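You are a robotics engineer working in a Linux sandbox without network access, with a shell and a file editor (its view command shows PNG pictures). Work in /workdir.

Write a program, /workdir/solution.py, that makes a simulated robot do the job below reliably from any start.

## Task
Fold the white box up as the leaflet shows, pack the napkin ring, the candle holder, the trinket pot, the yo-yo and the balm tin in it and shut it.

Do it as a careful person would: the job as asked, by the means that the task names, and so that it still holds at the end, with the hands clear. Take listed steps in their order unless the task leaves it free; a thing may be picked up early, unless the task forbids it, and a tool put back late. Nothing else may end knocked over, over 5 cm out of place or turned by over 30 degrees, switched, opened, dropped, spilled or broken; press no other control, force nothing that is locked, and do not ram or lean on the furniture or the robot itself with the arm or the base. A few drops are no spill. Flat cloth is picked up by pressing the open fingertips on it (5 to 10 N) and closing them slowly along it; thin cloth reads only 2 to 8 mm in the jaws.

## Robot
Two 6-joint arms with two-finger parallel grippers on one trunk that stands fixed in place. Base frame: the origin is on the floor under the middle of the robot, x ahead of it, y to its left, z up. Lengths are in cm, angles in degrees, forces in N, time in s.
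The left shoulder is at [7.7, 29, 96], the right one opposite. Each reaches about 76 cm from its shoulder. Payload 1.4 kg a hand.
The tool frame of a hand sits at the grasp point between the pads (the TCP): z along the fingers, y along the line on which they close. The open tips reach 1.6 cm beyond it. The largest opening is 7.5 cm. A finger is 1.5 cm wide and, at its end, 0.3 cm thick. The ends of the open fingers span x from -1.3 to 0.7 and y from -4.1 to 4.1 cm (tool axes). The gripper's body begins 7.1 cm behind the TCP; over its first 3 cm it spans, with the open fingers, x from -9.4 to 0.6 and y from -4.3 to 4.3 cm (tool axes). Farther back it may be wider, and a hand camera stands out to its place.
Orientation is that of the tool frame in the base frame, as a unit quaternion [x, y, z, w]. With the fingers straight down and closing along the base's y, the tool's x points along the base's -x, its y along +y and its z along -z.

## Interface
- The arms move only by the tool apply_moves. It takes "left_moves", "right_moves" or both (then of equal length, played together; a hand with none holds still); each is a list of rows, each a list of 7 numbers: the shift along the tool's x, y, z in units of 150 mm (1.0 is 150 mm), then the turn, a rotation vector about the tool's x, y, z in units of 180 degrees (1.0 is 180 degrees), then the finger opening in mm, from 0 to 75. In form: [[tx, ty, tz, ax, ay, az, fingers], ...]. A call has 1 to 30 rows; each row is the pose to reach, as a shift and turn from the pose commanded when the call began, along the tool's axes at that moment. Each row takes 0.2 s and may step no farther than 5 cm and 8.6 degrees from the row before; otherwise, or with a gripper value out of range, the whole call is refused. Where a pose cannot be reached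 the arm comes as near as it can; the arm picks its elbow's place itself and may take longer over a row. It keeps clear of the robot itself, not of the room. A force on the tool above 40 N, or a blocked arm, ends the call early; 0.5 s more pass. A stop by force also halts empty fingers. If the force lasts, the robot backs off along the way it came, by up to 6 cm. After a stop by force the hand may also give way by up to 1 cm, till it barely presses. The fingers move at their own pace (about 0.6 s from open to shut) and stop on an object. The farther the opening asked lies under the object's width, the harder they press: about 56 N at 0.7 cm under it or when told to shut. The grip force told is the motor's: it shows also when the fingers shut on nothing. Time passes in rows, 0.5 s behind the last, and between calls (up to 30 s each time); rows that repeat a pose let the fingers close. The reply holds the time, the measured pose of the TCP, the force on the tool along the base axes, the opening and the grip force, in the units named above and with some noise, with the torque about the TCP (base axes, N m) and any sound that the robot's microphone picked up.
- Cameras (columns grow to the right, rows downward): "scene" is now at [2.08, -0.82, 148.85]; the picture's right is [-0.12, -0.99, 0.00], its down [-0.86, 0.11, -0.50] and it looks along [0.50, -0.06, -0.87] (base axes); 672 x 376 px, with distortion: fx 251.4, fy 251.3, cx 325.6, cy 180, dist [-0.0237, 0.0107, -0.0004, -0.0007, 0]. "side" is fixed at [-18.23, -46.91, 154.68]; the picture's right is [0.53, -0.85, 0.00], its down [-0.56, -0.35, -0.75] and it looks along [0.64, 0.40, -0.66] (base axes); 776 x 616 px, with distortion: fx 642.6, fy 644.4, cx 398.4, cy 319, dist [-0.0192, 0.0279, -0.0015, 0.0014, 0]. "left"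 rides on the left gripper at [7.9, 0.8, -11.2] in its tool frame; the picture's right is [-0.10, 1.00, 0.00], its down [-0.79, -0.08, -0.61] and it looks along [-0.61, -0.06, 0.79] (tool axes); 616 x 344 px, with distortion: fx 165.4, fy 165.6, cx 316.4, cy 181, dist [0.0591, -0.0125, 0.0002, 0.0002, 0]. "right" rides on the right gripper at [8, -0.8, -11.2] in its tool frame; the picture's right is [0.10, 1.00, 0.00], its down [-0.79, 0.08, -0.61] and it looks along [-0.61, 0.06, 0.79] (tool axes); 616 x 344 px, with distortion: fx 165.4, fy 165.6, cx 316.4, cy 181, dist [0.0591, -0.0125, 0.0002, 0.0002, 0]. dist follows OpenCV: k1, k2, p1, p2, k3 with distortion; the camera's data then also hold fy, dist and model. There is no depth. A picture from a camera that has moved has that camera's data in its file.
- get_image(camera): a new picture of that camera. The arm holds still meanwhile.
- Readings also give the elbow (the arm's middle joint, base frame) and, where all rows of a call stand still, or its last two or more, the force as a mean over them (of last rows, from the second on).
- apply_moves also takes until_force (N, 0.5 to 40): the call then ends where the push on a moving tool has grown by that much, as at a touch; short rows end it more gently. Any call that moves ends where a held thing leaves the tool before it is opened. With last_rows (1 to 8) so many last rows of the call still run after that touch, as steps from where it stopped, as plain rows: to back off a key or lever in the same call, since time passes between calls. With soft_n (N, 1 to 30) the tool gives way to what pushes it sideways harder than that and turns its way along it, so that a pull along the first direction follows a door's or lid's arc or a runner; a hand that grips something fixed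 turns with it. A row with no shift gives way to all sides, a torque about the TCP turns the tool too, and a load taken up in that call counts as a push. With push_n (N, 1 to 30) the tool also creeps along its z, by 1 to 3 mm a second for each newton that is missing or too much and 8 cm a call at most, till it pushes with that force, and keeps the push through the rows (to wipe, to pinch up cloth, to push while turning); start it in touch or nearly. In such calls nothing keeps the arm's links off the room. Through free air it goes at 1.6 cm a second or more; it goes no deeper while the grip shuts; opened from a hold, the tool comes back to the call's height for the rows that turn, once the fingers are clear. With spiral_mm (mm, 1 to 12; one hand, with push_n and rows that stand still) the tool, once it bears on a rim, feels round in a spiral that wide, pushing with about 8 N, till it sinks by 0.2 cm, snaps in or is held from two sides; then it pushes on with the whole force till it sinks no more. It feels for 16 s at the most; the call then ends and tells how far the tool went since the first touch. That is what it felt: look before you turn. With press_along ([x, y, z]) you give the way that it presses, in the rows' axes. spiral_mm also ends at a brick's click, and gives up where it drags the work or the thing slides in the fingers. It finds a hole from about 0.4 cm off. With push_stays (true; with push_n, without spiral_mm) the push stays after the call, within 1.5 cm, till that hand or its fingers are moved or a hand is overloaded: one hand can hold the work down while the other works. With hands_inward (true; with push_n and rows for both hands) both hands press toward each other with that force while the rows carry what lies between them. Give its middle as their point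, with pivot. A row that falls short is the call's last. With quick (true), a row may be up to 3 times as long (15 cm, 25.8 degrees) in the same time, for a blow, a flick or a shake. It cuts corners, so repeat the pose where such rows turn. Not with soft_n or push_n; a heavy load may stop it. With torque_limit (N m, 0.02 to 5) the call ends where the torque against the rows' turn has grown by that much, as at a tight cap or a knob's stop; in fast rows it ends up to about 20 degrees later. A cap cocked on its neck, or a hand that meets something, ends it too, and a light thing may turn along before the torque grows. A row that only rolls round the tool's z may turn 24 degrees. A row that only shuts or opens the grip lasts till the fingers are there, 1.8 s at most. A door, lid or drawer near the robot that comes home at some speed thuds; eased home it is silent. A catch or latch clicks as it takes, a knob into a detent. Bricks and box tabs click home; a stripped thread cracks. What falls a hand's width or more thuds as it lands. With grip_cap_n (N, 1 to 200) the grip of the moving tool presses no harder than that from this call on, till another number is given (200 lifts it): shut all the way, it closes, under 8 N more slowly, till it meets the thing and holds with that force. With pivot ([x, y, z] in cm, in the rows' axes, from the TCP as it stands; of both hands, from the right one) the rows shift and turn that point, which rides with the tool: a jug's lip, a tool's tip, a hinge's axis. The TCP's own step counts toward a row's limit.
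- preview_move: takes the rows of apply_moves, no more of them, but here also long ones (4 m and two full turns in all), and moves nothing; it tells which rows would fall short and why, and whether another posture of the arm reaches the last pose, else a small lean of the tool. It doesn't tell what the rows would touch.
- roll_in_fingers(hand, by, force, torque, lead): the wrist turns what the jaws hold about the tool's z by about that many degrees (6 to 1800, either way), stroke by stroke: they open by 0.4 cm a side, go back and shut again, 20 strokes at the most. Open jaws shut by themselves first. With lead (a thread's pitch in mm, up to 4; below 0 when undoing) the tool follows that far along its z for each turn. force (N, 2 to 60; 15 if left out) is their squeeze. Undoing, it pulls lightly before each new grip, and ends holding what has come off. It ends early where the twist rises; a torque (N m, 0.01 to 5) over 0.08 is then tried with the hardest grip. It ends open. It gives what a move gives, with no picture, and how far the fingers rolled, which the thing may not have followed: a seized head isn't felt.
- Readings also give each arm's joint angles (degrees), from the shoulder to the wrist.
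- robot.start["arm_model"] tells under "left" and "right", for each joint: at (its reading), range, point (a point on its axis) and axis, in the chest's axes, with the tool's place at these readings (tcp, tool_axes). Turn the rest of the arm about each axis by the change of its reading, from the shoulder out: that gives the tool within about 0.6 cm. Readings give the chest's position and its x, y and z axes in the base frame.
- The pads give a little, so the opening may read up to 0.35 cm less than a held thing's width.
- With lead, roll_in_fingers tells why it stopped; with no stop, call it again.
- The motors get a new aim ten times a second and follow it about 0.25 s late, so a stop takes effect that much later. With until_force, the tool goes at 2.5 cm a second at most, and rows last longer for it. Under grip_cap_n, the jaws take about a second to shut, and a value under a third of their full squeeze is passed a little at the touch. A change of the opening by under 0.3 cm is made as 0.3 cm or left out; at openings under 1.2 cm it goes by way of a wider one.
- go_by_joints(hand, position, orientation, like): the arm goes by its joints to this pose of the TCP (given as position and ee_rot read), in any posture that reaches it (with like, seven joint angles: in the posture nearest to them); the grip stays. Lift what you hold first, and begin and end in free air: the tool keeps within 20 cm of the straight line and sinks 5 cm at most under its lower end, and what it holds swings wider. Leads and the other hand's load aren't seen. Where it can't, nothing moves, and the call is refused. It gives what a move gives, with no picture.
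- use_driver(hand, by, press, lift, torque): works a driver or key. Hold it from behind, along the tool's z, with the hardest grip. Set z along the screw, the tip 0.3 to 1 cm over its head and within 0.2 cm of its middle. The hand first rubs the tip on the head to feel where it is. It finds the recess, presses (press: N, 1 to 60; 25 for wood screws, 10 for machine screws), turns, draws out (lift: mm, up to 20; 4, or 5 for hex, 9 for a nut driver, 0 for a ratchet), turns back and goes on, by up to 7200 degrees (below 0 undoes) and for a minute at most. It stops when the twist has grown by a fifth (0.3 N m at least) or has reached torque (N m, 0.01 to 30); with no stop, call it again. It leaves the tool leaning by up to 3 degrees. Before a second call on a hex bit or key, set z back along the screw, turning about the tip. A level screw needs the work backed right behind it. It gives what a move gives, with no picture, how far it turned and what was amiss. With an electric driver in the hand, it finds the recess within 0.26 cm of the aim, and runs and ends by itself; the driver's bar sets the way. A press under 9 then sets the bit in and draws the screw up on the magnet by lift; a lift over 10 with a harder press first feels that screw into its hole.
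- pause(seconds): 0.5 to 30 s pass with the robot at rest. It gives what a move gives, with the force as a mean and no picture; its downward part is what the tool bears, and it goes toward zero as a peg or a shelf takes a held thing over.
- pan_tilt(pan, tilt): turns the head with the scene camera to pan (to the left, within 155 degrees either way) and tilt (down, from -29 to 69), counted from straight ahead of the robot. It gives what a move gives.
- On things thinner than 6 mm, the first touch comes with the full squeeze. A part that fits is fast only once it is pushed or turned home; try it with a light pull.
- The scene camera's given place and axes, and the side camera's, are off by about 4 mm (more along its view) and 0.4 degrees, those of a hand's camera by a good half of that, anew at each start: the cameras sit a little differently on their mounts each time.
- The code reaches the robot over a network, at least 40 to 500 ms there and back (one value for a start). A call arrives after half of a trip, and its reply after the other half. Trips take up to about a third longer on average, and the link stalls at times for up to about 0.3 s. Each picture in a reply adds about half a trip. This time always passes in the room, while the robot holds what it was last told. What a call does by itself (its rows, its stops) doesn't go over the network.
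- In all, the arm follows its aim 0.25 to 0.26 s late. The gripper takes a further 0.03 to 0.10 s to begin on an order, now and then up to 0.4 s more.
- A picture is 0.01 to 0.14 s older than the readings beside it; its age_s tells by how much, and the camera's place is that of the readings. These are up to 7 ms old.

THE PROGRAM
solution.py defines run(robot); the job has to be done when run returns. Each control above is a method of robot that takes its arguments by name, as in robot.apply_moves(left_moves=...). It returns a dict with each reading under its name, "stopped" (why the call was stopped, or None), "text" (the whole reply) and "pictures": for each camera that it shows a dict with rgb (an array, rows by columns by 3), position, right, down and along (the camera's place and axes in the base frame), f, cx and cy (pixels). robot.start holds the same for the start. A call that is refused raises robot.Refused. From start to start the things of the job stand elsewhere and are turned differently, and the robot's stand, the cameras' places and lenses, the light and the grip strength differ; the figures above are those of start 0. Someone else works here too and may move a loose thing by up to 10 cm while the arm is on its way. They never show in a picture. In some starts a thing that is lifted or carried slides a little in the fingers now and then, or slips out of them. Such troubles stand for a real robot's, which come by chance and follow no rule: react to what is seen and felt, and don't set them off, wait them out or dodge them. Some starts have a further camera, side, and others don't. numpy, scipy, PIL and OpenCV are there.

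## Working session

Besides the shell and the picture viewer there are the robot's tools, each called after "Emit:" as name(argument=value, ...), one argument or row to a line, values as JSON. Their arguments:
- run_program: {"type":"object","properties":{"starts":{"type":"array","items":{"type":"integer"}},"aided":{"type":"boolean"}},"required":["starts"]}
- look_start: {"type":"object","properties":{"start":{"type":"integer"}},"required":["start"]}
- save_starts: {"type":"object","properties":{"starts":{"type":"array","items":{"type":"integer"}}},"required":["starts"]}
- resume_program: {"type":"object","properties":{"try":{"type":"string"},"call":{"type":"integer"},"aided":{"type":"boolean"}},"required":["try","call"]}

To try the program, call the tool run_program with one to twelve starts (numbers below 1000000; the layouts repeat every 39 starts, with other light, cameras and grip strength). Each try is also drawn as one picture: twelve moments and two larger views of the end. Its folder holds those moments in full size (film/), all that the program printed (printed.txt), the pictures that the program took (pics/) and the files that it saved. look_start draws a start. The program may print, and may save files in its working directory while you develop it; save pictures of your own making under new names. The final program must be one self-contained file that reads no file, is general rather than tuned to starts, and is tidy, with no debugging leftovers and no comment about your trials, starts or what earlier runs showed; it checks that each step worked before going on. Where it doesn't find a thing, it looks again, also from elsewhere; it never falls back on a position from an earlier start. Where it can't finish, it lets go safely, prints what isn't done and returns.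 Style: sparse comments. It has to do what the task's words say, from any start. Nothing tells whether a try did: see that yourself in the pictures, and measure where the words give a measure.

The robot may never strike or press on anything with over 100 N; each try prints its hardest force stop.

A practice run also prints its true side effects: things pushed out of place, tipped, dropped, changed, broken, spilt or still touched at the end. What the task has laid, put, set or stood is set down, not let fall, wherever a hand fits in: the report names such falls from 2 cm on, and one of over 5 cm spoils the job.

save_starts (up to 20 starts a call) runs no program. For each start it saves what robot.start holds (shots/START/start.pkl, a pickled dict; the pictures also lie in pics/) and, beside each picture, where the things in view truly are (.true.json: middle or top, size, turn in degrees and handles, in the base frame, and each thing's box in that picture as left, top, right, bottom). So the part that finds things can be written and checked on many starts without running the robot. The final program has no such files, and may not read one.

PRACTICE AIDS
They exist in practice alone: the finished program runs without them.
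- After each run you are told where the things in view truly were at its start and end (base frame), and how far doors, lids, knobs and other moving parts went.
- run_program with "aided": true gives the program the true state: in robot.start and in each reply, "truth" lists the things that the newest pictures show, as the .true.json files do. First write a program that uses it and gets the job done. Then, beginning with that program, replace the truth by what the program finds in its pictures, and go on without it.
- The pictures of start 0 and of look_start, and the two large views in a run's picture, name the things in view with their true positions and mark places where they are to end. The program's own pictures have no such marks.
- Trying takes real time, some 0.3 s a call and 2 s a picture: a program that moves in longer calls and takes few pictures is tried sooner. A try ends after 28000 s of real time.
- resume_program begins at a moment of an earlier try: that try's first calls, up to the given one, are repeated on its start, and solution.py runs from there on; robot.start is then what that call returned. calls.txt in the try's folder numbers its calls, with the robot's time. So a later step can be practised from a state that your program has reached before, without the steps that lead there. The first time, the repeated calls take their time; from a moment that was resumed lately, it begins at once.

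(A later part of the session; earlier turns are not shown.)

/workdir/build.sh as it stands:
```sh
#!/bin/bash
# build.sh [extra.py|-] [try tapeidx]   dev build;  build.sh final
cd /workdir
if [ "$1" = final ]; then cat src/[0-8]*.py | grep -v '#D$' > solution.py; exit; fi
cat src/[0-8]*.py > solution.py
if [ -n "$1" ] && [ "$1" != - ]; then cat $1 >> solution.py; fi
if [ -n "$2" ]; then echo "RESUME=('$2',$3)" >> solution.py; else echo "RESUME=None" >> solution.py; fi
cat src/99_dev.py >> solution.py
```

```bash
cd /workdir && cat src/80_main.py src/99_dev.py; cat x3.py x4.py; cat sec.sh ov.sh
```

```text
# ---------------------------------------------------------------- the job

NEAR, FAR = -1, 1
SHUTTING_Y = -1.5
# panel: the side of the box that the hands need room on, where the left hand waits, where the right one holds
SWEEPS = {'side L': (NEAR, (-11, 8, 0, lean(-85, 30)), (4, -2, 78, 40)), 'side R': (FAR, (11, 10, 0, lean(-90, 30)), (-3, -2, 80, 38)),
          'wing L': (NEAR, (-11, 28, 0, lean(-85, 30)), (3, 17, 72, 29)), 'wing R': (FAR, (11, 30, 0, lean(-90, 30)), (-4, 16.5, 84, 31)),
          'flap': (NEAR, (0, 36, 0, lean(-45, 25)), (-4, 16.5, 84, 31))}


class Job(Closer):
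    def __init__(self, robot):
        super().__init__(robot)
        self.room, self.folding_y, self.loose, self.locked = None, 18., {}, False
        self.things, self.packed, self.carried = {}, {}, None

    def survey(self):
        DEV.step('survey')  #D
        self.park(*self.arms)
        for pan, tilt in ((10, 60), (25, 55), (-5, 55)):
            self.call('pan_tilt', pan=pan, tilt=tilt)
            view = self.view('scene')
            if self.find_box(view, places(42, 15, 21, 33, 1.5), np.arange(-180, 180, 6)):
                break
        else:
            raise Failed('I cannot find the box')
        self.note_place(view)
        self.room = Room(view, self.box)
        self.learn_arm(self.left, 2)
        self.learn_arm(self.right, 2)
        self.room = Room(self.view('scene'), self.box)
        self.folding_y = np.clip(self.room.right + 43, 18, 21)

    def span(self, y, side):
        """The range of x in which the box leaves the hands room between the robot and the leaflet."""
        leaflet = self.room.far[abs(self.room.ys - y) < 9].min()
        high = min(41, leaflet - (16.5 if side == FAR else 14))
        return min(37.4 if side == FAR else 38.2, high - 1.6), high

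    def station(self, y, side, work_y=0):
        low, high = self.span(y + work_y, side)
        for _ in range(3):
            if low < self.box.c[0] < high and abs(self.box.c[1] - y) < 1.5 and abs(self.box.yaw) < 4:
                return
            (self.tow if self.locked else self.drag)(max(low + .8, high - 2), y)
        raise Failed('the box does not slide into place')

    def clear_things(self):
        y = self.folding_y
        way = self.route(self.span(y, NEAR)[0] + .8, y)[-1]

        def fits(feet):
            return (feet[:, 1] < y - 24.5 - 3 * (feet[:, 0] < 27)) & (np.min([box.distance(feet) for box in way], 0) > 4.2)

        self.locate(list(THINGS))
        for name in sorted(THINGS, key=lambda name: self.things[name][1]):
            foot = self.things[name]
            if not fits(foot[None] - Y * .7)[0] or not self.best_grip(name, foot, [self.right], [TILTS[name]]):
                self.shift(name, fits)

    def lay_out(self):
        self.clear_things()
        self.station(self.folding_y, NEAR)
        self.park(*self.arms)
        self.look('scene')
        self.note_place(self.view('scene'))
        self.learn_arm(self.right, 4)
        self.learn_arm(self.left, 6)

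    def station_for(self, name):
        side = FAR if name.endswith('R') else NEAR
        if name == 'flap' or 'wing' in name:
            self.station(SHUTTING_Y, side, 22)
        else:
            self.station(self.folding_y, side)

    def crease(self, name):
        if self.box.a[name] < 16:
            self.station_for(name)
            self.park(self.right)
            self.pry(name)

    def fold(self, name, peak, least):
        self.crease(name)
        for more in (0, 5, 9):
            if self.box.a[name] < least:
                self.station_for(name)
                self.hover(self.left, *self.box.pose(*SWEEPS[name][1]))
                self.steady(self.right, *SWEEPS[name][2])
                self.sweep(name, peak + more)
        if self.box.a[name] < least - 5:
            raise Failed(f'the {name} springs back')

    def turn_in(self, name):
        for gap in (1.6, 1.3, 1.2):
            if self.box.a[name] < 77:
                self.station_for(name)
                if 'back' in name:
                    self.hover(self.left, *self.box.pose(0, 12, 0, lean(-75, 44)))
                    self.steady(self.right, 0, -5.5, 85, 35)
                else:
                    self.hover(self.right, *self.box.pose(0, -16, 0, lean(90, 44)))
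                    self.steady(self.left, 0, 3.7, -88, 31)
                self.fold_ear(self.left if 'back' in name else self.right, name, gap)
        if self.box.a[name] < 70:
            raise Failed(f'the {name} springs back')

    def lock_front(self):
        self.station(self.folding_y, NEAR)
        self.hover(self.right, *self.box.pose(0, -16, 0, lean(90, 44)))
        self.steady(self.left, 0, 3.7, -88, 31)
        self.roll_front()
        self.seat_tabs()

    def put_in(self, name):
        self.station(self.folding_y - 10, NEAR)
        self.park(self.left)
        if name not in self.things:
            if self.look_inside(name):
                return
            self.locate([name])
        self.pack(name)

    def shut(self):
        box = self.box
        self.station(SHUTTING_Y, NEAR, 22)
        self.hover(self.left, *box.pose(0, 36, 0, roll(-37, 25)))
        middle = min(self.packed, key=lambda name: np.linalg.norm(self.packed[name]))
        self.steady(self.right, *self.packed[middle][:2], 88, 42, force=18, z=CARD + THINGS[middle][1])
        self.lift_lid()
        self.raise_lid()
        self.bring_lid_over()
        self.tuck()
        self.press_shut()
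        self.park(*self.arms)
        self.look('scene', loose={'lid': (30, 100)})

    def let_go(self):
        if self.carried:
            (arm, p, R), self.carried = self.carried, None
            self.rise(arm, 8)
            arm.swing(*self.above(arm, p, R, 8))
            arm.to(p, step=1, hold=2)
        self.withdraw()

    def attempt(self, step, *arguments):
        """Do a step; where it goes wrong, let go, look at the box anew and begin it again."""
        self.loose = {}
        for count in range(5):
            try:
                if count:
                    self.let_go()
                if count and self.room:
                    self.look('scene', loose={name: (low, 110) for name, (low, _) in self.loose.items()})
                return step(*arguments)
            except Failed as why:
                log('  FAILED', repr(why))  #D
                DEV.failed()  #D
                reason = why
        raise reason

    def run(self):
        steps = [('find the box', self.survey), ('lay the blank out', self.lay_out)]
        steps += [(f'crease the {name}', self.crease, name) for name in ('inner', 'side R', 'side L')]
        steps += [(f'fold up the {name}', self.fold, name, 162, 85) for name in ('side L', 'side R')]
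        steps += [(f'turn in the {name}', self.turn_in, name) for name in EAR_AZIMUTHS]
        steps += [('lock the front wall', self.lock_front)]
        steps += [(f'pack the {name}', self.put_in, name) for name in THINGS]
        steps += [(f'crease the {name}', self.crease, name) for name in ('flap', 'wing R', 'wing L')]
        steps += [(f'fold in the {name}', self.fold, name, 174, 88) for name in ('wing L', 'wing R')]
        steps += [('fold in the flap', self.fold, 'flap', 100, 42), ('shut the lid', self.shut)]
        for k, (_, step, *arguments) in enumerate(steps):
            try:
                self.attempt(step, *arguments)
            except Failed as why:
                print(f'Stopped because {why}. Not done: ' + '; '.join(text for text, *_ in steps[k:]))
                with contextlib.suppress(Failed):
                    self.let_go()
                return
        print('The box is folded, packed and shut.')


def run(robot):
    Job(robot).run()
import pickle, builtins, time, traceback
np.set_printoptions(precision=2,suppress=True,linewidth=200)
LOG=open('log.txt','w'); DRYRUN='DRY' in globals()
def log(*a): builtins.print(*a,file=LOG,flush=True)
TRUE={'front':'front wall','rim':'wall top','inner':'inner wall','back':'back wall','lid':'lid','flap':'lid flap','side L':'left side','side R':'right side','front ear L':'left front ear','front ear R':'right front ear','back ear L':'left back ear','back ear R':'right back ear','wing L':'left lid wing','wing R':'right lid wing'}
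class Dev:
    def __init__(s): s.T={}; s.shots=[]; s.tag=''; s.touch=(); s.n=0; s.rig=None; s.fresh=set()
    def note(s,r):
        for t in r.get('truth') or []: s.T[t['name'].replace('white box ','')]=t; s.fresh.add(t['name'].replace('white box ',''))
    def keep(s,pic,view,parts): s.shots.append(dict(n=s.n,tag=s.tag,p=view.p,R=view.R,slack=view.slack,told=view.told,box=(s.rig.box.c.copy(),s.rig.box.yaw,dict(s.rig.box.a)),arms=[(a.hand,a.read(),a.error.copy(),a.width) for a in s.rig.arms],T=dict(s.T)))
    def step(s,tag,*touch):
        if tag.startswith(globals().get('STOP','zz')): log('== STOP',s.rig.last['time_s']); raise RuntimeError('stop')
        s.tag=tag; s.touch=touch; log('==',tag,f"#{s.n} t={s.rig.last['time_s']:.0f} real={time.time()-s.t0:.0f}")
    def failed(s):
        s.fails=getattr(s,'fails',0)+1
        if s.fails>globals().get('MAXFAIL',6): raise RuntimeError('too many failures')
    def now(s,n): return s.T.get(TRUE[n],{}).get('now',float('nan'))
    def looked(s,cams,share,count,moved,names):
        b=s.rig.box; t=s.T.get('white box')
        log('  ',f'#{s.n} look',*[c[0] for c in cams],f'{share:.2f}/{count} moved {moved:.2f}',b.c[:2],f'{b.yaw:.1f}',*(['err',b.c[:2]-t['centre'][:2],f"{b.yaw-t['yaw']:.1f}"] if t else []),*[f'| {n} {b.a[n]:.0f} ({s.now(n)})' for n in names])
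    def thing(s,name,foot,score,tag):
        b=s.rig.box; t=s.T.get(name); w=s.T.get('white box')
        log('  ',f'#{s.n}',tag,name,foot,f'{score:.2f}',*(['err',foot[:2]-t['centre'][:2],'in box',(np.array(t['centre'])-w['centre'])@rot(Z,w['yaw']),'tilt',t['tilt']] if t and w else []))
    def say(s,tag,*names,arms=None):
        r=s.rig; log('    ',tag,*[f'{n} {s.now(n)}' for n in names],*[f"| {a.hand[0]} {r.box.local(a.pose()[0])} e{(a.pose()[0]-a.aim[0])@r.box.B} F{r.last[a.hand+'_wrist_force']} w{a.width} {r.last[a.hand+'_finger_force']}" for a in (arms or r.arms)],r.last.get('heard') or '')
DEV=Dev(); DEV.t0=time.time()
_init=Rig.__init__
def _init2(s,robot): DEV.rig=s; _init(s,robot)
Rig.__init__=_init2
class Tape:
    def __init__(s,robot):
        s.r=robot; s.Refused=robot.Refused; s.tape=[]; s.old=[]
        if RESUME: s.old=pickle.load(open(f'/workdir/runs/{RESUME[0]}/tape.pkl','rb'))[:RESUME[1]+1]
        s.start=s.old[0][2] if s.old else robot.start; s.tape.append(('start',{},s.start)); DEV.note(s.start)
    def __getattr__(s,name):
        def call(**kw):
            n=len(s.tape)
            if n<len(s.old):
                assert s.old[n][0]==name,(n,name,s.old[n][0]); r=s.old[n][2]
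                for k,v in kw.items():
                    if k.endswith('moves') and (np.shape(v)!=np.shape(s.old[n][1].get(k)) or abs(np.array(v)-s.old[n][1][k]).max()>.004): log('REPLAY DIFFERS',n)
            else: r=getattr(s.r,name)(**kw)
            s.tape.append((name,kw,r)); DEV.n=n; DEV.note(r); return r
        return call
_run=run
def run(robot):
    t=Tape(robot)
    try: _run(t)
    except Exception: log(traceback.format_exc()); print('CRASH')
    log('END real',round(time.time()-DEV.t0),'cpu',round(time.process_time()))
    if not DRYRUN: pickle.dump(t.tape,open('tape.pkl','wb')); pickle.dump(DEV.shots,open('shots.pkl','wb'))
_seat=Folder.seat_tabs
def seat_tabs(self):
        left, right, box, x = self.left, self.right, self.box, -2.3
        DEV.step('seat', 'front', 'rim', 'inner', 'front ear L', 'front ear R')
        def S(t):
            DEV.say(t, 'front', 'rim', 'inner','side L','side R',arms=[right])
        right.move(grip=45, hold=4, cap=200); S('open')
        right.move(box.pose(x,-7,5,roll(20,40)),box.pose(x,-9,13,roll(30,40)),grip=70,step=1,hold=1); S('up')
        box.a.update(front=50,rim=6,inner=80)
        self.look('scene','right',loose={'front':(20,90),'inner':(30,120)})
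        for sx,n in ((1,'side R'),(-1,'side L')):
            R=lean(80,43)
            right.move(box.pose(sx*5.5,-2,10.5,R),grip=0,hold=1)
            right.move(box.pose(sx*5.5,-2,4.3,R),step=1.5,hold=1)
            for far in (7.3 if sx>0 else 7.45,):
                right.move(box.pose(sx*far,-2,4.1,R),step=.5,hold=2); S(f'out {far}')
                right.move(box.pose(sx*5.5,-2,4.3,R),step=.7,hold=2); S('back')
            right.move(box.pose(sx*5.5,-2,10.5,R),step=2)
        def behind(y,z,swing=60,w=7.5):
            R=box.B@roll(swing,40)
            return box.at(x,y,z)+R[:,1]*w/2,R,10*w
        def pose(front, over, r, swing, width):
            R = box.B @ roll(swing, 40)
            p = box.on('inner', x, -13.69 - r, -.2, front=front, rim=over / 2, inner=over / 2)
            return p - R[:, 1] * (width / 2 + .25 * np.clip((110 - over) / 40, 0, 1)), R, width * 10
        right.move(box.pose(-5.5,-8,13,lean(80,43)));right.swing(*behind(-17,9)[:2],grip=75,hold=1)
        self.look('scene','right',loose={'front':(20,90),'inner':(30,120)})
        right.move(behind(-17,1.8),step=2,hold=2); right.true_up(); S('down')
        right.move(behind(-11,2),step=.8); S('touch'); right.move(behind(-8.1,3.4),step=.5,hold=2,cap=12,force=box.B@[0,6,0]); S('front up')
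        right.move(*(behind(*u) for u in np.linspace((-8.1,3.4,60,7.5),(-8.1,3,42,5),7)[1:]),hold=2,force=box.B@[0,7,0]); S('over')
        now=(90,85,3.4,42,5)
        for v,f in (((90,110,3.6,27,4.7),5),((90,135,3.6,12,3.7),0)):
            right.move(*(pose(*u) for u in np.linspace(now,v,6)[1:]),hold=2,force=box.B@[0,f,0]); S(v); now=v
        right.move((*box.pose(x, -6.6, 2.8, roll(5, 40)), 37), (*box.pose(x, -7.1, 2.7, roll(2, 40)), 0),
                 box.pose(x, -7.6, 2.6, roll(0, 40)), step=.2, hold=6); S('shut')
        box.a.update(front=90, rim=69, inner=111)
        assert right.width<3
        try: _seat(self)
        except Failed as e: log(e)
        S('end')
        raise RuntimeError('done')
Folder.seat_tabs=seat_tabs
MAXFAIL=0
def lay_out(self):
        self.clear_things()
        self.station(self.folding_y, NEAR)
        self.park(*self.arms)
        self.look('scene')
        raise RuntimeError('stop')
Job.lay_out=lay_out
MAXFAIL=3
#!/bin/bash
# sec.sh run from [to]  print a section of a log
awk -v a="$2" -v b="${3:-ZZZZ}" '$0~a{p=1} p&&$0~b&&!($0~a){exit} p' runs/$1/log.txt | grep -v '^  File\|^    [a-zA-Z~^]\|     scan' | cut -c1-${W:-200}
#!/bin/bash
# overview of runs
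for r in "$@"; do echo "#### $r"; grep -E '^==|FAILED|!!|END|Error' runs/$r/log.txt | grep -v 'steady\|raise Runtime' | sed 's/ real=[0-9]*//; s/== //; s/ t=[0-9]*//; s/stopped in row//; s/; the commanded.*//; s/the held thing left the tool/left/; s/ hand)/)/' | cut -c1-90 | awk '{printf "%s; ", $0} END{print ""}'; done
```

```bash
cd /workdir && cat dry3.py; ./build.sh; time python3 dry3.py 4 35 2>&1 | tail -20
```

```text
# dry run of the whole job with vision stubbed; prints clearances per step
import sys,pickle,os,copy,numpy as np
from scipy.spatial import cKDTree
from dry2 import Fake,load,tr
Ls=pickle.load(open('/workdir/layouts.pkl','rb'))
SELF=[(0,.8,.3,5),(1,8.2,7.1,2.9),(2,1.5,.5,3),(3,-3.5,-5.8,6.7),(3,8.8,-12,1),(0,-23.8,1.6,9.3),(0,-5.5,-.7,4),(1,5.8,6.7,3.1),(2,-4.5,-2.4,3.6)]
SR=np.array([v[3] for v in SELF]); SK=np.array([v[0]==3 for v in SELF])
def one(s,only=None,quiet=False):
    G=load(); g=type('g',(),G); f=Fake(s); l=Ls[s]; Rig=G['Rig']; DEV=G['DEV']; rot=G['rot']; X,Y,Z=np.eye(3); TH=G['THINGS']
    def find(self,*a): self.box.c[:2]=l['box'][:2]; self.box.yaw=l['box'][2]; return True
    def room(self,view,box):
        self.xs,self.ys=np.arange(10,90,.5),np.arange(-55,60,.5); grid=np.stack(np.meshgrid(self.xs,self.ys,[74.],indexing='ij'),-1)[:,:,0]
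        x,y,a=l['leaf']; over=np.maximum(0,abs(self.ys-y)-20.6); self.far=np.minimum(90,x-(self.ys-y)*np.tan(np.radians(a))+over*5)
        top=(grid[...,0]>max(21,min(l['front'],l['box'][0]-11)))&(grid[...,1]>max(-41,l['right']))&(grid[...,0]<self.far); self.right=l['right']
        self.inland=G['distance_transform_edt'](top)/2; self.feet=grid[top&(grid[...,1]<40)]
    def look(self,*c,loose=None):
        for n in loose or {}:
            if DEV.tag.startswith('pry') and self.box.a[n]<10 and f.pried==DEV.tag: self.box.a[n]=22
            if DEV.tag.startswith('sweep') and n in DEV.tag and self.box.a[n]>40: self.box.a[n]=54 if n=='flap' else 91
            f.pried=DEV.tag
        return 0
    def see(self,view,name,feet): self.things[name]=np.r_[l['items'][name],74.] if name not in f.was else feet[np.linalg.norm(feet-np.r_[f.was[name]],axis=1).argmin()]; f.seen.add(name); return True
    f.seen=set(); f.was={}; _pick=G['Packer'].pick
    def pick(self,name,*a): f.was[name]=self.things[name]; _pick(self,name,*a)
    G['Packer'].pick=pick
    def inside(self,name):
        self.hover(self.right,*self.box.pose(0,0,0,G['lean'](90,29)),grip=75,height=11); sx,sy,_=G['BERTHS'][list(TH).index(name)]; self.packed[name]=np.array([3.9*sx,4.2*sy,.3]); return True
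    G['Packer'].look_inside=inside
    OFF=eval(os.environ.get('OFF','None')); _drag=G['Hands'].drag
    def drag(self,*a):
        _drag(self,*a)
        if OFF: self.box.c=self.box.c+[OFF[0],OFF[1],0]; self.box.yaw=OFF[2]
    G['Hands'].drag=drag
    f.pried=0; Rig.find_box=find; Rig.sight=lambda *a:1; Rig.look=look; Rig.view=lambda *a:0; G['Room'].__init__=room; G['Packer'].see=see; G['Packer'].holds=lambda *a:True
    def spheres(h,q):
        p,R,J,_=G['chain'](h,q); sg=G['SIDE'][h]; A=rot(Z,-sg*q[0])@rot(Y,q[1]+q[2]-90); W=A@rot(Y,q[3]); V=W@rot(Z,sg*(q[4]-90))
        F=[(A,J[3]),(W,J[3]),(V,J[4]),(R,p)]; return np.array([F[k][1]+F[k][0]@[x,0,z] for k,x,z,r in SELF])
    OUT={}
    def hook(r,kw):
        j=DEV.rig; tag=DEV.tag
        for h in G['SIDE']:
            if h+'_moves' in kw and kw[h+'_moves'][-1][6]==0 and tag.startswith(('pry','lift')): r[h+'_width']=5.2 if tag[0]=='p' else .3
        if tag=='seat': r['heard']='click, click' if j.right.grip==12.5 else ''
        if j.room is None or only is None or not tag.startswith(only): return
        o=OUT.setdefault(tag,{}); n=len(next(iter(DEV.chunk.values())))
        def note(k,d,w=''):
            if d<o.get(k,(99,))[0]: o[k]=(round(float(d),1),w)
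        for i in range(n-1,-1,-2):
            P={};S={}
            for a in j.arms:
                q,w=(DEV.chunk[a.hand][i][7:],DEV.chunk[a.hand][i][6]/10) if a.hand in DEV.chunk else (a.q,a.grip/10)
                parts=a.parts(q,w); P[a.hand]=np.concatenate(parts[:6]); S[a.hand]=spheres(a.hand,q); H=P[a.hand]
                if a.hand not in DEV.chunk: continue
                m=np.minimum(q-G['LIMITS'][:,0],G['LIMITS'][:,1]-q); note('lim',m.min()/4,a.hand[0]+str(m.argmin()+1))
                note('leaf',j.room.to_leaflet(np.concatenate(parts[:6]+parts[8:])),a.hand[0])
                note('plat',np.linalg.norm(np.maximum(0,np.c_[H[:,0]-17.3,abs(H[:,1])-45.5,abs(H[:,2]-86.5)-3]),axis=1).min(),a.hand[0])
                note('table',np.concatenate(parts[2:6])[:,2].min()-74,a.hand[0])
                b=copy.deepcopy(j.box); fr=b.frames()
                for nm,walls in zip(G['PANELS'],G['PANEL_WALLS']):
                    if nm not in DEV.touch and any(abs(b.a[x])>3 for x in G['lineage'](nm)):
                        Q=(H-fr[nm][1])@fr[nm][0]; note('box',np.hypot(np.maximum(0,(Q[:,:2]@walls[:,:2].T+walls[:,2]).max(1)),Q[:,2]).min()-.15,a.hand[0]+' '+nm)
                for nm,p in j.things.items():
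                    if nm not in tag and abs(j.box.local(p)[:2]).max()>7.5 and p[2]<74.1 or tag.startswith('pack') and nm not in tag:
                        d=H-p; note('thing',np.maximum(np.hypot(d[:,0],d[:,1])-TH[nm][0],d[:,2]-TH[nm][1]).min(),a.hand[0]+' '+nm)
            note('hands',cKDTree(P['left']).query(P['right'],distance_upper_bound=9)[0].min())
            note('self',(np.linalg.norm(S['left'][:,None]-S['right'][None],axis=2)-SR[:,None]-SR[None]+50*(SK[:,None]&SK[None])).min())
    f.hook=hook; G['print']=lambda *a:'Stopped' in a[0] and print(s,DEV.tag,a[0][:90]); G['run'](f); t=open('log.txt').read()
    for k,o in OUT.items():
        o=' '.join(f'{a} {d}({w})' for a,(d,w) in o.items() if d<LIMIT)
        if o: print(f'  {k:22}',o)
    print(s,'dry ok, t=',round(f.now['time_s']),'shifts',t.count('== shift'),'drags',t.count('== drag'),*[l for l in t.splitlines() if 'FAILED' in l][:2]) if 'Traceback' not in t else print(s,DEV.tag,[x.split(' in ')[-1] for x in t[t.index('Traceback'):].splitlines() if 'File' in x][3:],t.splitlines()[-3])
LIMIT=float(os.environ.get('LIMIT',1.5))
if __name__=='__main__':
    only=os.environ.get('ONLY'); only=None if only is None else tuple(only.split(','))
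    for s in map(int,sys.argv[1:]): one(s,only)
4 dry ok, t= 932 shifts 2 drags 1
35 dry ok, t= 940 shifts 2 drags 1
real	0m5.424s
user	0m5.549s
sys	0m0.064s
```

```bash
cd /workdir && ./build.sh x4.py && tail -5 solution.py | head -3
```

```text
    t=Tape(robot)
    try: _run(t)
    except Exception: log(traceback.format_exc()); print('CRASH')
```

Emit:
run_program(
  starts=[4,35,11,21],
  aided=true,
)

```text
start 4: the program ran to its end; ended at 256 s after 198 calls; force stops 0; side effects: none; picture: runs/064_start4/film.png
truly, at the start (base frame, cm): white box middle [44.5, 25.3, 74.1], turned 37.0 degrees; napkin ring middle [41.9, -13.8, 75.0], turned -27.0 degrees; white box inside top [44.4, 25.4, 74.3], turned 37.0 degrees; candle holder middle [55.2, -9.6, 75.0], turned -18.0 degrees; trinket pot middle [31.6, 4.7, 75.1], turned -36.0 degrees; yo-yo middle [39.9, 2.4, 75.1], turned -169.0 degrees; balm tin middle [29.6, -9.2, 74.9], turned -145.0 degrees; white box left side middle [36.3, 19.1, 74.1], turned to -0.0 degrees (shut 90.0, open 0.0); white box left back ear middle [30.0, 27.4, 74.1], turned to 0.0 degrees (shut 90.0, open 0.0); white box left front ear middle [42.7, 10.7, 74.1], turned to -0.0 degrees (shut 90.0, open 0.0); white box back wall middle [38.1, 33.6, 74.1], turned to -0.0 degrees (shut 90.0, open 0.0); white box front wall middle [50.8, 16.9, 74.1], turned to -0.0 degrees (shut 90.0, open 0.0); white box left lid wing middle [24.6, 36.2, 74.1], turned to 0.0 degrees (shut 90.0, open 0.0); white box wall top middle [52.6, 14.6, 74.1], turned to -0.0 degrees (shut 90.0, open 0.0); white box inner wall middle [54.3, 12.4, 74.1], turned to -0.0 degrees (shut 90.0, open 0.0); white box right side middle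 [52.6, 31.5, 74.1], turned to -0.0 degrees (shut 90.0, open 0.0)
truly, at the end (base frame, cm): white box middle [39.5, 20.7, 74.2], turned 2.0 degrees; napkin ring middle [41.9, -13.8, 75.0], turned -27.0 degrees; white box inside top [39.5, 20.9, 74.3], turned 2.0 degrees; candle holder middle [55.2, -9.6, 75.0], turned -18.0 degrees; trinket pot middle [49.3, -4.0, 75.1], turned -59.0 degrees; yo-yo middle [40.1, -3.9, 75.1], turned -176.0 degrees; balm tin middle [29.6, -9.2, 74.9], turned -145.0 degrees; white box left lid wing middle [29.5, 41.0, 74.2], turned to 0.3 degrees (shut 90.0, open 0.0); white box lid flap middle [38.3, 50.6, 74.2], turned to 0.5 degrees (shut 90.0, open 0.0); white box lid middle [38.7, 41.1, 74.1], turned to 0.0 degrees (shut 90.0, open 0.0); white box left back ear middle [28.9, 30.7, 74.2], turned to 0.0 degrees (shut 90.0, open 0.0); white box back wall middle [39.1, 31.2, 74.2], turned to -0.0 degrees (shut 90.0, open 0.0); white box right lid wing middle [47.8, 41.8, 74.2], turned to 0.4 degrees (shut 90.0, open 0.0); white box left side middle [29.3, 20.3, 74.2], turned to 0.1 degrees (shut 90.0, open 0.0); white box right back ear middle [49.3, 31.5, 74.2], turned to 0.2 degrees (shut 90.0, open 0.0); white box right side middle [49.7, 21.1, 74.2], turned to 0.1 degrees (shut 90.0, open 0.0)
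truly, parts that move: white box left side turns from 90 (shut) to 0 (open) degrees: -0 at the start, -0 to 0.1 on the way, 0.1 at the end; white box left back ear turns from 90 (shut) to 0 (open) degrees: 0 at the start, 0 to 0 on the way, 0 at the end; white box left front ear turns from 90 (shut) to 0 (open) degrees: -0 at the start, -0 to -0 on the way, 0 at the end; white box back wall turns from 90 (shut) to 0 (open) degrees: -0 at the start, -0.1 to -0 on the way, -0 at the end; white box front wall turns from 90 (shut) to 0 (open) degrees: -0 at the start, -0.1 to -0 on the way, -0.1 at the end; white box left lid wing turns from 90 (shut) to 0 (open) degrees: 0 at the start, 0 to 0.3 on the way, 0.3 at the end; white box wall top turns from 90 (shut) to 0 (open) degrees: -0 at the start, -0 to 0.9 on the way, 0.8 at the end; white box inner wall turns from 90 (shut) to 0 (open) degrees: -0 at the start, -0 to -0 on the way, -0 at the end
CRASH

start 35: the program ran to its end; ended at 271 s after 210 calls; force stops 0; side effects: none; picture: runs/064_start35/film.png
truly, at the start (base frame, cm): white box middle [41.3, 25.8, 74.1], turned -33.0 degrees; napkin ring middle [41.4, -11.1, 75.0], turned -156.0 degrees; white box inside top [41.4, 25.9, 74.3], turned -33.0 degrees; candle holder middle [45.5, 0.9, 75.0], turned 63.0 degrees; trinket pot middle [32.8, -0.2, 75.1], turned 132.0 degrees; yo-yo middle [31.9, -14.7, 75.1], turned -158.0 degrees; balm tin middle [41.6, -24.9, 74.9], turned -171.0 degrees; white box front wall middle [35.6, 17.0, 74.1], turned to -0.0 degrees (shut 90.0, open 0.0); white box wall top middle [34.0, 14.6, 74.1], turned to -0.0 degrees (shut 90.0, open 0.0); white box inner wall middle [32.4, 12.2, 74.1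], turned to -0.0 degrees (shut 90.0, open 0.0); white box right front ear middle [44.1, 11.4, 74.1], turned to -0.0 degrees (shut 90.0, open 0.0); white box left front ear middle [27.0, 22.6, 74.1], turned to -0.0 degrees (shut 90.0, open 0.0); white box right side middle [49.9, 20.2, 74.1], turned to -0.0 degrees (shut 90.0, open 0.0); white box left side middle [32.8, 31.4, 74.1], turned to -0.0 degrees (shut 90.0, open 0.0); white box back wall middle [47.0, 34.5, 74.1], turned to -0.0 degrees (shut 90.0, open 0.0); white box right back ear middle [55.6, 28.9, 74.1], turned to 0.0 degrees (shut 90.0, open 0.0)
truly, at the end (base frame, cm): white box middle [38.7, 17.6, 74.2], turned -1.0 degrees; napkin ring middle [41.4, -11.1, 75.0], turned -156.0 degrees; white box inside top [38.7, 17.8, 74.3], turned -1.0 degrees; candle holder middle [50.4, -7.4, 75.0], turned 53.0 degrees; trinket pot middle [28.7, -7.2, 75.1], turned 158.0 degrees; yo-yo middle [31.9, -14.7, 75.1], turned -158.0 degrees; balm tin middle [41.6, -24.9, 74.9], turned -171.0 degrees; white box left lid wing middle [29.9, 38.6, 74.2], turned to 0.8 degrees (shut 90.0, open 0.0); white box lid flap middle [39.3, 47.5, 74.2], turned to 0.1 degrees (shut 90.0, open 0.0); white box lid middle [39.1, 38.1, 74.1], turned to 0.1 degrees (shut 90.0, open 0.0); white box left back ear middle [28.7, 28.3, 74.2], turned to 0.1 degrees (shut 90.0, open 0.0); white box back wall middle [38.9, 28.1, 74.2], turned to -0.1 degrees (shut 90.0, open 0.0); white box right lid wing middle [48.2, 38.2, 74.2], turned to 0.6 degrees (shut 90.0, open 0.0); white box left side middle [28.5, 17.8, 74.2], turned to 0.0 degrees (shut 90.0, open 0.0); white box right back ear middle [49.1, 27.9, 74.2], turned to 0.0 degrees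 (shut 90.0, open 0.0); white box right side middle [48.9, 17.4, 74.2], turned to 0.1 degrees (shut 90.0, open 0.0)
truly, parts that move: white box front wall turns from 90 (shut) to 0 (open) degrees: -0 at the start, -0.2 to -0 on the way, -0.1 at the end; white box wall top turns from 90 (shut) to 0 (open) degrees: -0 at the start, -0 to 1.1 on the way, 1 at the end; white box inner wall turns from 90 (shut) to 0 (open) degrees: -0 at the start, -0 to -0 on the way, -0 at the end; white box right front ear turns from 90 (shut) to 0 (open) degrees: -0 at the start, -0 to -0 on the way, 0 at the end; white box left front ear turns from 90 (shut) to 0 (open) degrees: -0 at the start, -0 to -0 on the way, -0 at the end; white box right side turns from 90 (shut) to 0 (open) degrees: -0 at the start, -0 to 0.1 on the way, 0.1 at the end; white box left side turns from 90 (shut) to 0 (open) degrees: -0 at the start, -0 to -0 on the way, 0 at the end; white box back wall turns from 90 (shut) to 0 (open) degrees: -0 at the start, -0.1 to -0 on the way, -0.1 at the end
CRASH

start 11: the program ran to its end; ended at 190 s after 135 calls; force stops 0; side effects: none; picture: runs/064_start11/film.png
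truly, at the start (base frame, cm): white box middle [39.6, 16.5, 74.1], turned -30.0 degrees; napkin ring middle [45.8, -22.6, 75.0], turned 144.0 degrees; white box inside top [39.7, 16.7, 74.3], turned -30.0 degrees; candle holder middle [29.2, -15.4, 75.0], turned 82.0 degrees; trinket pot middle [35.6, -24.1, 75.1], turned -53.0 degrees; yo-yo middle [50.0, -12.5, 75.1], turned 48.0 degrees; balm tin middle [31.3, -7.0, 74.9], turned 131.0 degrees; white box front wall middle [34.3, 7.5, 74.1], turned to -0.0 degrees (shut 90.0, open 0.0); white box wall top middle [32.8, 5.0, 74.1], turned to -0.0 degrees (shut 90.0, open 0.0); white box inner wall middle [31.4, 2.5, 74.1], turned to -0.0 degrees (shut 90.0, open 0.0); white box left front ear middle [25.5, 12.6, 74.1], turned to -0.0 degrees (shut 90.0, open 0.0); white box left side middle [30.7, 21.7, 74.1], turned to -0.0 degrees (shut 90.0, open 0.0); white box right front ear middle [43.1, 2.3, 74.1], turned to -0.0 degrees (shut 90.0, open 0.0); white box right side middle [48.4, 11.4, 74.1], turned to -0.0 degrees (shut 90.0, open 0.0); white box back wall middle [44.8, 25.6, 74.1], turned to -0.0 degrees (shut 90.0, open 0.0); white box left back ear middle [36.0, 30.7, 74.1], turned to 0.0 degrees (shut 90.0, open 0.0)
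truly, at the end (base frame, cm): white box middle [37.8, 17.9, 74.2], turned 0.0 degrees; napkin ring middle [45.8, -22.6, 75.0], turned 144.0 degrees; white box inside top [37.8, 18.1, 74.3], turned 0.0 degrees; candle holder middle [29.2, -15.4, 75.0], turned 82.0 degrees; trinket pot middle [35.6, -24.1, 75.1], turned -53.0 degrees; yo-yo middle [50.0, -12.5, 75.1], turned 48.0 degrees; balm tin middle [31.3, -7.0, 74.9], turned 131.0 degrees; white box left lid wing middle [28.7, 38.7, 74.2], turned to 0.4 degrees (shut 90.0, open 0.0); white box lid flap middle [37.8, 47.8, 74.2], turned to 0.6 degrees (shut 90.0, open 0.0); white box lid middle [37.8, 38.4, 74.1], turned to 0.0 degrees (shut 90.0, open 0.0); white box left back ear middle [27.6, 28.4, 74.2], turned to 0.0 degrees (shut 90.0, open 0.0); white box back wall middle [37.8, 28.4, 74.2], turned to -0.0 degrees (shut 90.0, open 0.0); white box right lid wing middle [47.0, 38.7, 74.2], turned to 0.6 degrees (shut 90.0, open 0.0); white box left side middle [27.5, 18.0, 74.2], turned to 0.1 degrees (shut 90.0, open 0.0); white box right back ear middle [48.0, 28.3, 74.2], turned to 0.0 degrees (shut 90.0, open 0.0); white box right side middle [48.0, 17.9, 74.2], turned to 0.1 degrees (shut 90.0, open 0.0)
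truly, parts that move: white box front wall turns from 90 (shut) to 0 (open) degrees: -0 at the start, -0.1 to -0 on the way, -0 at the end; white box wall top turns from 90 (shut) to 0 (open) degrees: -0 at the start, -0 to 0.7 on the way, 0.7 at the end; white box inner wall turns from 90 (shut) to 0 (open) degrees: -0 at the start, -0 to -0 on the way, -0 at the end; white box left front ear turns from 90 (shut) to 0 (open) degrees: -0 at the start, -0 to -0 on the way, -0 at the end; white box left side turns from 90 (shut) to 0 (open) degrees: -0 at the start, -0 to 0.1 on the way, 0.1 at the end; white box right front ear turns from 90 (shut) to 0 (open) degrees: -0 at the start, -0 to 0.1 on the way, 0.1 at the end; white box right side turns from 90 (shut) to 0 (open) degrees: -0 at the start, -0 to 0.2 on the way, 0.1 at the end; white box back wall turns from 90 (shut) to 0 (open) degrees: -0 at the start, -0.1 to -0 on the way, -0 at the end
CRASH

start 21: the program ran to its end; ended at 109 s after 70 calls; force stops 0; side effects: none; picture: runs/064_start21/film.png
truly, at the start (base frame, cm): white box middle [36.3, 14.7, 74.1], turned 39.0 degrees; napkin ring middle [22.3, -16.3, 75.0], turned 156.0 degrees; white box inside top [36.2, 14.8, 74.3], turned 39.0 degrees; candle holder middle [21.5, -6.8, 75.0], turned -133.0 degrees; trinket pot middle [19.8, 3.0, 75.1], turned 133.0 degrees; yo-yo middle [50.1, -10.5, 75.1], turned -111.0 degrees; balm tin middle [34.2, -8.6, 74.9], turned -2.0 degrees; white box left side middle [28.4, 8.2, 74.1], turned to -0.0 degrees (shut 90.0, open 0.0); white box left front ear middle [35.0, 0.1, 74.1], turned to -0.0 degrees (shut 90.0, open 0.0); white box front wall middle [42.9, 6.6,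 74.1], turned to -0.0 degrees (shut 90.0, open 0.0); white box left back ear middle [21.8, 16.3, 74.1], turned to 0.0 degrees (shut 90.0, open 0.0); white box wall top middle [44.7, 4.3, 74.1], turned to -0.0 degrees (shut 90.0, open 0.0); white box back wall middle [29.6, 22.8, 74.1], turned to -0.0 degrees (shut 90.0, open 0.0); white box inner wall middle [46.5, 2.1, 74.1], turned to -0.0 degrees (shut 90.0, open 0.0); white box right side middle [44.2, 21.1, 74.1], turned to -0.0 degrees (shut 90.0, open 0.0); white box right front ear middle [50.8, 13.0, 74.1], turned to -0.0 degrees (shut 90.0, open 0.0)
truly, at the end (base frame, cm): white box middle [36.3, 14.7, 74.1], turned 39.0 degrees; napkin ring middle [28.0, -15.4, 75.0], turned 150.0 degrees; white box inside top [36.2, 14.8, 74.3], turned 39.0 degrees; candle holder middle [28.0, -7.8, 75.0], turned -97.0 degrees; trinket pot middle [19.8, 3.0, 75.1], turned 133.0 degrees; yo-yo middle [50.1, -10.5, 75.1], turned -111.0 degrees; balm tin middle [35.6, -10.2, 74.9], turned -5.0 degrees; white box right lid wing middle [30.2, 36.5, 74.1], turned to 0.0 degrees (shut 90.0, open 0.0); white box lid flap middle [17.3, 37.8, 74.1], turned to 0.0 degrees (shut 90.0, open 0.0); white box lid middle [23.3, 30.5, 74.1], turned to 0.0 degrees (shut 90.0, open 0.0); white box right back ear middle [37.6, 29.2, 74.1], turned to 0.0 degrees (shut 90.0, open 0.0); white box left lid wing middle [16.0, 24.9, 74.1], turned to 0.0 degrees (shut 90.0, open 0.0); white box back wall middle [29.6, 22.8, 74.1], turned to -0.0 degrees (shut 90.0, open 0.0); white box left back ear middle [21.8, 16.3, 74.1], turned to 0.0 degrees (shut 90.0, open 0.0); white box right side middle [44.2, 21.1, 74.1], turned to -0.0 degrees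 (shut 90.0, open 0.0)
truly, parts that move: white box left side turns from 90 (shut) to 0 (open) degrees: -0 at the start, -0 to -0 on the way, -0 at the end; white box left front ear turns from 90 (shut) to 0 (open) degrees: -0 at the start, -0 to -0 on the way, -0 at the end; white box front wall turns from 90 (shut) to 0 (open) degrees: -0 at the start, -0 to -0 on the way, -0 at the end; white box left back ear turns from 90 (shut) to 0 (open) degrees: 0 at the start, 0 to 0 on the way, 0 at the end; white box wall top turns from 90 (shut) to 0 (open) degrees: -0 at the start, -0 to -0 on the way, -0 at the end; white box back wall turns from 90 (shut) to 0 (open) degrees: -0 at the start, -0 to -0 on the way, -0 at the end; white box inner wall turns from 90 (shut) to 0 (open) degrees: -0 at the start, -0 to -0 on the way, -0 at the end; white box right side turns from 90 (shut) to 0 (open) degrees: -0 at the start, -0 to -0 on the way, -0 at the end
CRASH
```

```bash
cd /workdir && ./ov.sh 064_start4 064_start35 064_start11 064_start21; W=170 ./sec.sh 064_start4 '== drag' | head -90
```

```text
#### 064_start4
survey #0; learn left #4; learn right #11; pick yo-yo right 44 22 #20; shift yo-yo to [39.5 -4. ] #25; pick trinket pot right 54 22 #32; shift trinket pot to [48.5 -4. ] #37; drag 39.0 21.0 #44; drag 39.0 21.0 #149; RuntimeError: stop; END real 548 cpu 8; 
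#### 064_start35
survey #0; learn left #4; learn right #11; pick trinket pot right 49 22 #20; shift trinket pot to [28.5 -7.5] #25; pick candle holder right 38 22 #32; shift candle holder to [50. -7.] #37; drag 39.0 18.0 #44; drag 39.0 18.0 #171; RuntimeError: stop; END real 566 cpu 8; 
#### 064_start11
survey #0; learn left #4; learn right #11; drag 39.0 18.0 #20; drag 39.0 18.0 #82; RuntimeError: stop; END real 464 cpu 7; 
#### 064_start21
survey #0; learn left #4; learn right #11; pick napkin ring right -21 -30 #20; shift napkin ring to [ 28.5 -15.5] #25; pick balm tin right 36 22 #32; shift balm tin to [ 36.5 -10.5] #37; pick candle holder right 39 -30 #44; shift candle holder to [28.5 -8. ] #49;   FAILED Failed('I cannot reach the trinket pot');   FAILED Failed('I cannot reach the trinket pot');   FAILED Failed('I cannot reach the trinket pot');   FAILED Failed('I cannot reach the trinket pot'); RuntimeError: too many failures; END real 235 cpu 10; 
== drag 39.0 21.0 #44 t=72 real=150
   #48 look l 0.96/192 moved 0.15 [44.09 25.67] 37.3 err [-0.41  0.37] 0.3
     stroke [-3.65 -3.34] | l [-3.3  16.72  0.04] e[ 2.04  0.12 -0.26] F[4.0, 3.8, 14.0] w0.0 37.6 
     stroke [-3.65 -3.34] | l [-4.91 16.55  0.08] e[ 1.62  0.03 -0.22] F[5.1, 5.1, 11.2] w0.0 37.9 
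     stroke [-3.65 -3.34] | l [-5.37 16.54  0.06] e[ 1.6  -0.03 -0.24] F[6.0, 4.6, 12.1] w0.0 38.3 
   #57 look s l 0.96/340 moved 1.82 [41.36 22.98] 40.1 err [-0.44  0.38] 0.1
     after | l [-0.21 17.08  0.11] e[ 0.51  0.   -0.19] F[-0.1, -1.0, 10.2] w0.0 37.7 
== steady right -6.5 -12.2 #57 t=89 real=193
   #59 look r 0.97/238 moved 0.19 [41.23 23.08] 40.2 err [-0.47  0.48] 0.2
     holds | r [ -6.79 -12.22   0.75] e[-0.29 -0.02  0.05] F[-3.1, -3.7, 19.3] w0.0 13.6 
     stroke [5.31 2.13] | l [ 3.24 16.15  0.14] e[-2.33  1.14 -0.16] F[-7.0, -2.6, 10.2] w0.0 38.3 
   #66 look s l 0.76/228 moved 2.35 [42.72 23.56] 35.9 err [-0.38  0.36] -0.1
     after | l [ 0.33 16.94  0.01] e[-0.22  0.11 -0.29] F[2.4, -2.4, 23.8] w0.0 38.4 
     stroke [5.48 1.64] | l [ 3.68 15.89  0.15] e[-2.33  0.95 -0.15] F[-2.6, -0.5, 11.7] w0.0 38.0 
   #70 look s l 0.76/231 moved 2.69 [43.89 23.87] 31.9 err [-0.31  0.37] -0.1
     after | l [ 1.17 16.57  0.  ] e[-0.21  0.1  -0.3 ] F[2.0, -1.0, 19.8] w0.0 38.0 
     stroke [5.6  1.06] | l [ 4.16 15.34  0.13] e[-2.61  0.94 -0.17] F[-9.3, -1.7, 11.4] w0.0 38.0 
   #74 look s l 0.61/181 moved 2.53 [45.07 23.85] 27.2 err [-0.23  0.25] -0.8
     after | l [ 1.7  16.4  -0.01] e[-0.16  0.21 -0.31] F[2.8, 0.0, 21.7] w0.0 38.5 
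     stroke [5.65 0.51] | l [ 4.84 15.14  0.17] e[-2.39  0.98 -0.13] F[-3.3, -0.2, 9.7] w0.0 37.9 
  poor look ('scene', 'left') 0.58 153 [0.   0.01 0.04]
  find 0.99 [46.14 23.89 74.  ] 24.0
   #78 look s l 0.99/252 moved 0.17 [46.08 24.03] 24.1 err [-0.32  0.43] 0.1
     after | l [ 2.84 15.86  0.03] e[-0.17  0.24 -0.27] F[3.9, 0.1, 18.6] w0.0 38.3 
   #83 look l 0.98/199 moved 0.15 [46.14 24.13] 24.0 err [-0.26  0.53] -0.0
     stroke [5.77 0.49] | l [ 3.43 15.91  0.15] e[-2.36  0.7  -0.15] F[-9.7, -1.2, 10.6] w0.0 37.9 
   #90 look s l 0.75/213 moved 2.48 [47.34 23.92] 19.1 err [-0.36  0.52] 0.1
     after | l [ 0.81 17.02  0.04] e[-0.22  0.28 -0.26] F[-1.1, -0.7, 16.3] w0.0 37.5 
     stroke [ 5.78 -0.13] | l [ 4.27 15.55  0.16] e[-2.23  0.66 -0.14] F[-10.6, -0.7, 10.9] w0.0 37.6 
   #94 look s l 0.79/201 moved 2.62 [48.48 23.72] 14.7 err [-0.32  0.52] -0.3
     after | l [ 1.78 16.63  0.06] e[-0.21  0.31 -0.24] F[3.2, -0.4, 17.0] w0.0 37.7 
     stroke [ 5.7  -0.79] | l [ 5.23 14.96  0.14] e[-2.14  0.65 -0.16] F[-12.2, 0.4, 9.6] w0.0 38.4 
   #98 look s l 0.86/209 moved 2.53 [49.66 23.37] 10.1 err [-0.34  0.47] 0.1
     after | l [ 2.75 16.25  0.07] e[-0.18  0.37 -0.23] F[4.6, 1.2, 15.3] w0.0 38.3 
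     stroke [ 4.64 -1.12] | l [ 5.41 14.85  0.16] e[-1.98  0.65 -0.14] F[-3.8, 1.9, 11.6] w0.0 38.0 
     stroke [ 4.64 -1.12] | l [ 6.68 14.34  0.11] e[-1.86  0.5  -0.19] F[0.7, 2.1, 14.2] w0.0 38.1 
     stroke [ 4.64 -1.12] | l [ 6.87 14.25  0.13] e[-2.39  0.55 -0.17] F[2.3, 3.4, 14.3] w0.0 38.2 
   #105 look s l 1.00/235 moved 0.48 [51.44 22.71] 3.1 err [-0.26  0.41] 0.1
     after | l [ 4.04 15.84  0.05] e[-0.21  0.3  -0.25] F[4.2, -0.4, 16.0] w0.0 38.3 
   #110 look l 0.98/214 moved 0.20 [51.49 22.8 ] 2.7 err [-0.21  0.5 ] -0.3
     stroke [ 0.9  -0.19] | l [ 0.17 16.88  0.18] e[-1.02  0.01 -0.12] F[-10.8, 0.3, 8.2] w0.0 38.2 
     stroke [ 0.9  -0.19] | l [ 0.23 16.85  0.14] e[-1.97 -0.   -0.16] F[-11.6, -0.7, 11.4] w0.0 37.8 
     stroke [ 0.9  -0.19] | l [ 0.81 16.77  0.16] e[-2.36 -0.1  -0.14] F[-9.2, -1.0, 11.3] w0.0 38.2 
   #120 look s l 0.97/254 moved 0.40 [51.64 22.69] 2.0 err [-0.26  0.49] -0.0
     after | l [ 0.16 17.18  0.06] e[-0.31  0.23 -0.24] F[5.4, 0.3, 15.6] w0.0 38.2 
     stroke [-5.94 -0.79] | l [-4.7  16.92  0.16] e[ 1.4   0.38 -0.14] F[8.1, 0.5, 11.4] w0.0 38.6 
   #127 look s l 0.81/286 moved 3.35 [48.22 22.36] 5.1 err [-0.28  0.46] 0.1
     after | l [-0.13 17.22  0.16] e[ 0.21  0.05 -0.14] F[-3.6, -2.5, 7.9] w0.0 38.3 
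     stroke [-5.93 -0.88] | l [-4.75 17.09  0.16] e[ 1.66  0.23 -0.14] F[7.6, 0.8, 10.4] w0.0 37.7 
   #131 look s l 0.91/341 moved 3.22 [44.89 22.03] 7.4 err [-0.31  0.43] 0.4
     after | l [-0.55 17.15  0.13] e[ 0.15 -0.02 -0.17] F[-3.2, -1.4, 8.1] w0.0 38.3 
     stroke [-5.89 -1.03] | l [-4.77 17.03  0.08] e[ 2.05  0.16 -0.22] F[6.9, 0.9, 12.5] w0.0 38.0 
   #135 look s l 0.64/237 moved 3.69 [42.1  21.65] 9.5 err [-0.4   0.35] 0.5
     after | l [-0.84 17.05  0.13] e[ 0.49 -0.06 -0.17] F[-2.3, -0.3, 9.6] w0.0 38.4 
     stroke [-3.1  -0.65] | l [-2.25 17.    0.09] e[ 2.05  0.1  -0.21] F[7.0, 1.5, 11.2] w0.0 38.1 
     stroke [-3.1  -0.65] | l [-3.87 17.02  0.09] e[ 1.62  0.18 -0.21] F[5.9, 0.8, 12.2] w0.0 37.8 
     stroke [-3.1  -0.65] | l [-4.4  16.93  0.07] e[ 1.53  0.21 -0.23] F[5.0, 1.7, 12.6] w0.0 38.0 
   #141 look s l 0.96/362 moved 1.09 [39.65 21.27] 11.0 err [-0.35  0.37] 0.0
     after | l [-1.05 17.07  0.13] e[ 0.42  0.12 -0.17] F[-0.7, -1.8, 8.4] w0.0 38.1 
     stroke [-0.65 -0.27] | l [-1.29 16.84  0.09] e[ 0.74 -0.03 -0.21] F[5.6, 1.5, 13.2] w0.0 38.3 
     stroke [-0.65 -0.27] | l [-1.33 16.96  0.11] e[ 1.44  0.07 -0.19] F[5.3, 1.3, 13.1] w0.0 38.4 
     stroke [-0.65 -0.27] | l [-2.03 16.83  0.08] e[ 1.44  0.04 -0.22] F[6.0, 1.8, 12.7] w0.0 38.0 
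   #147 look s l 0.97/366 moved 0.30 [39.21 21.12] 11.3 err [-0.29  0.32] 0.3
     after | l [-1.08 16.95  0.15] e[ 0.43  0.05 -0.15] F[0.6, 0.4, 8.7] w0.0 38.4 
== drag 39.0 21.0 #149 t=197 real=476
   #152 look l 0.98/238 moved 0.13 [39.14 21.23] 11.2 err [-0.36  0.43] 0.2
     stroke [-0.19 -1.62] | l [-0.38 16.28  0.11] e[ 0.32  1.05 -0.19] F[-3.0, 4.8, 4.8] w0.0 37.9 
     stroke [-0.19 -1.62] | l [-0.72 15.15  0.11] e[ 0.31  0.97 -0.19] F[3.8, 6.3, 11.4] w0.0 38.0 
   #160 look s l 0.96/348 moved 0.07 [38.96 19.67] 11.3 err [-0.34  0.37] 0.3
     after | l [-0.22 16.99  0.07] e[ 0.02  0.34 -0.23] F[-1.4, -1.0, 13.0] w0.0 38.2 
== steady right 6.5 -12.2 #160 t=208 real=490
   #162 look r 0.97/210 moved 0.14 [38.92 19.55] 11.2 err [-0.38  0.25] 0.2
     holds | r [  6.26 -12.22   0.75] e[-0.24 -0.02  0.05] F[-6.7, -6.4, 16.7] w0.0 13.9 
     stroke [5.07 1.69] | l [ 2.83 17.71  0.13] e[-2.62 -0.08 -0.17] F[-9.0, -3.0, 10.3] w0.0 38.1 
   #169 look s l 0.95/290 moved 2.38 [39.87 20.37] 7.7 err [-0.33  0.37] -0.3
     after | l [ 0.44 17.04  0.  ] e[-0.24 -0.13 -0.3 ] F[3.8, 1.4, 20.2] w0.0 37.9 
     stroke [3.35 0.93] | l [ 1.92 17.38  0.16] e[-2.27 -0.17 -0.14] F[-9.6, -2.1, 9.1] w0.0 38.2 
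     stroke [3.35 0.93] | l [ 2.6  17.45  0.14] e[-2.78 -0.19 -0.16] F[-9.7, -1.9, 11.5] w0.0 38.0 
     stroke [3.35 0.93] | l [ 3.53 17.57  0.13] e[-3.04 -0.14 -0.17] F[-10.7, -2.5, 12.9] w0.0 38.5 
   #176 look s l 0.96/288 moved 0.33 [41.17 21.23] 2.5 err [-0.33  0.43] 0.5
     after | l [ 1.1  17.13  0.  ] e[-0.25  0.08 -0.3 ] F[3.2, -0.1, 21.0] w0.0 37.7 
     stroke [0.75 0.15] | l [ 1.24 17.16  0.13] e[-0.92 -0.14 -0.17] F[-7.4, -1.2, 9.4] w0.0 37.9 
     stroke [0.75 0.15] | l [ 1.29 17.15  0.13] e[-1.79 -0.29 -0.17] F[-7.2, -2.6, 11.4] w0.0 38.0 
     stroke [0.75 0.15] | l [ 1.48 17.22  0.14] e[-2.47 -0.36 -0.16] F[-10.5, -2.9, 10.9] w0.0 38.5 
   #183 look s l 0.96/289 moved 0.18 [41.39 21.37] 1.6 err [-0.31  0.47] 0.6
     after | l [ 1.17 17.15  0.  ] e[-0.23  0.04 -0.3 ] F[4.9, -0.3, 18.9] w0.0 38.2 
     stroke [-2.39 -0.37] | l [ 0.31 17.12  0.12] e[ 1.85  0.31 -0.18] F[2.1, -1.1, 12.3] w0.0 38.2 
     stroke [-2.39 -0.37] | l [-1.15 16.94  0.13] e[ 1.57  0.33 -0.17] F[7.0, -0.2, 11.6] w0.0 38.1 
     stroke [-2.39 -0.37] | l [-1.67 16.78  0.16] e[ 1.45  0.3  -0.14] F[7.2, 2.1, 10.9] w0.0 37.9 
   #192 look s l 0.97/344 moved 0.46 [39.21 21.09] 2.6 err [-0.29  0.39] 0.6
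```

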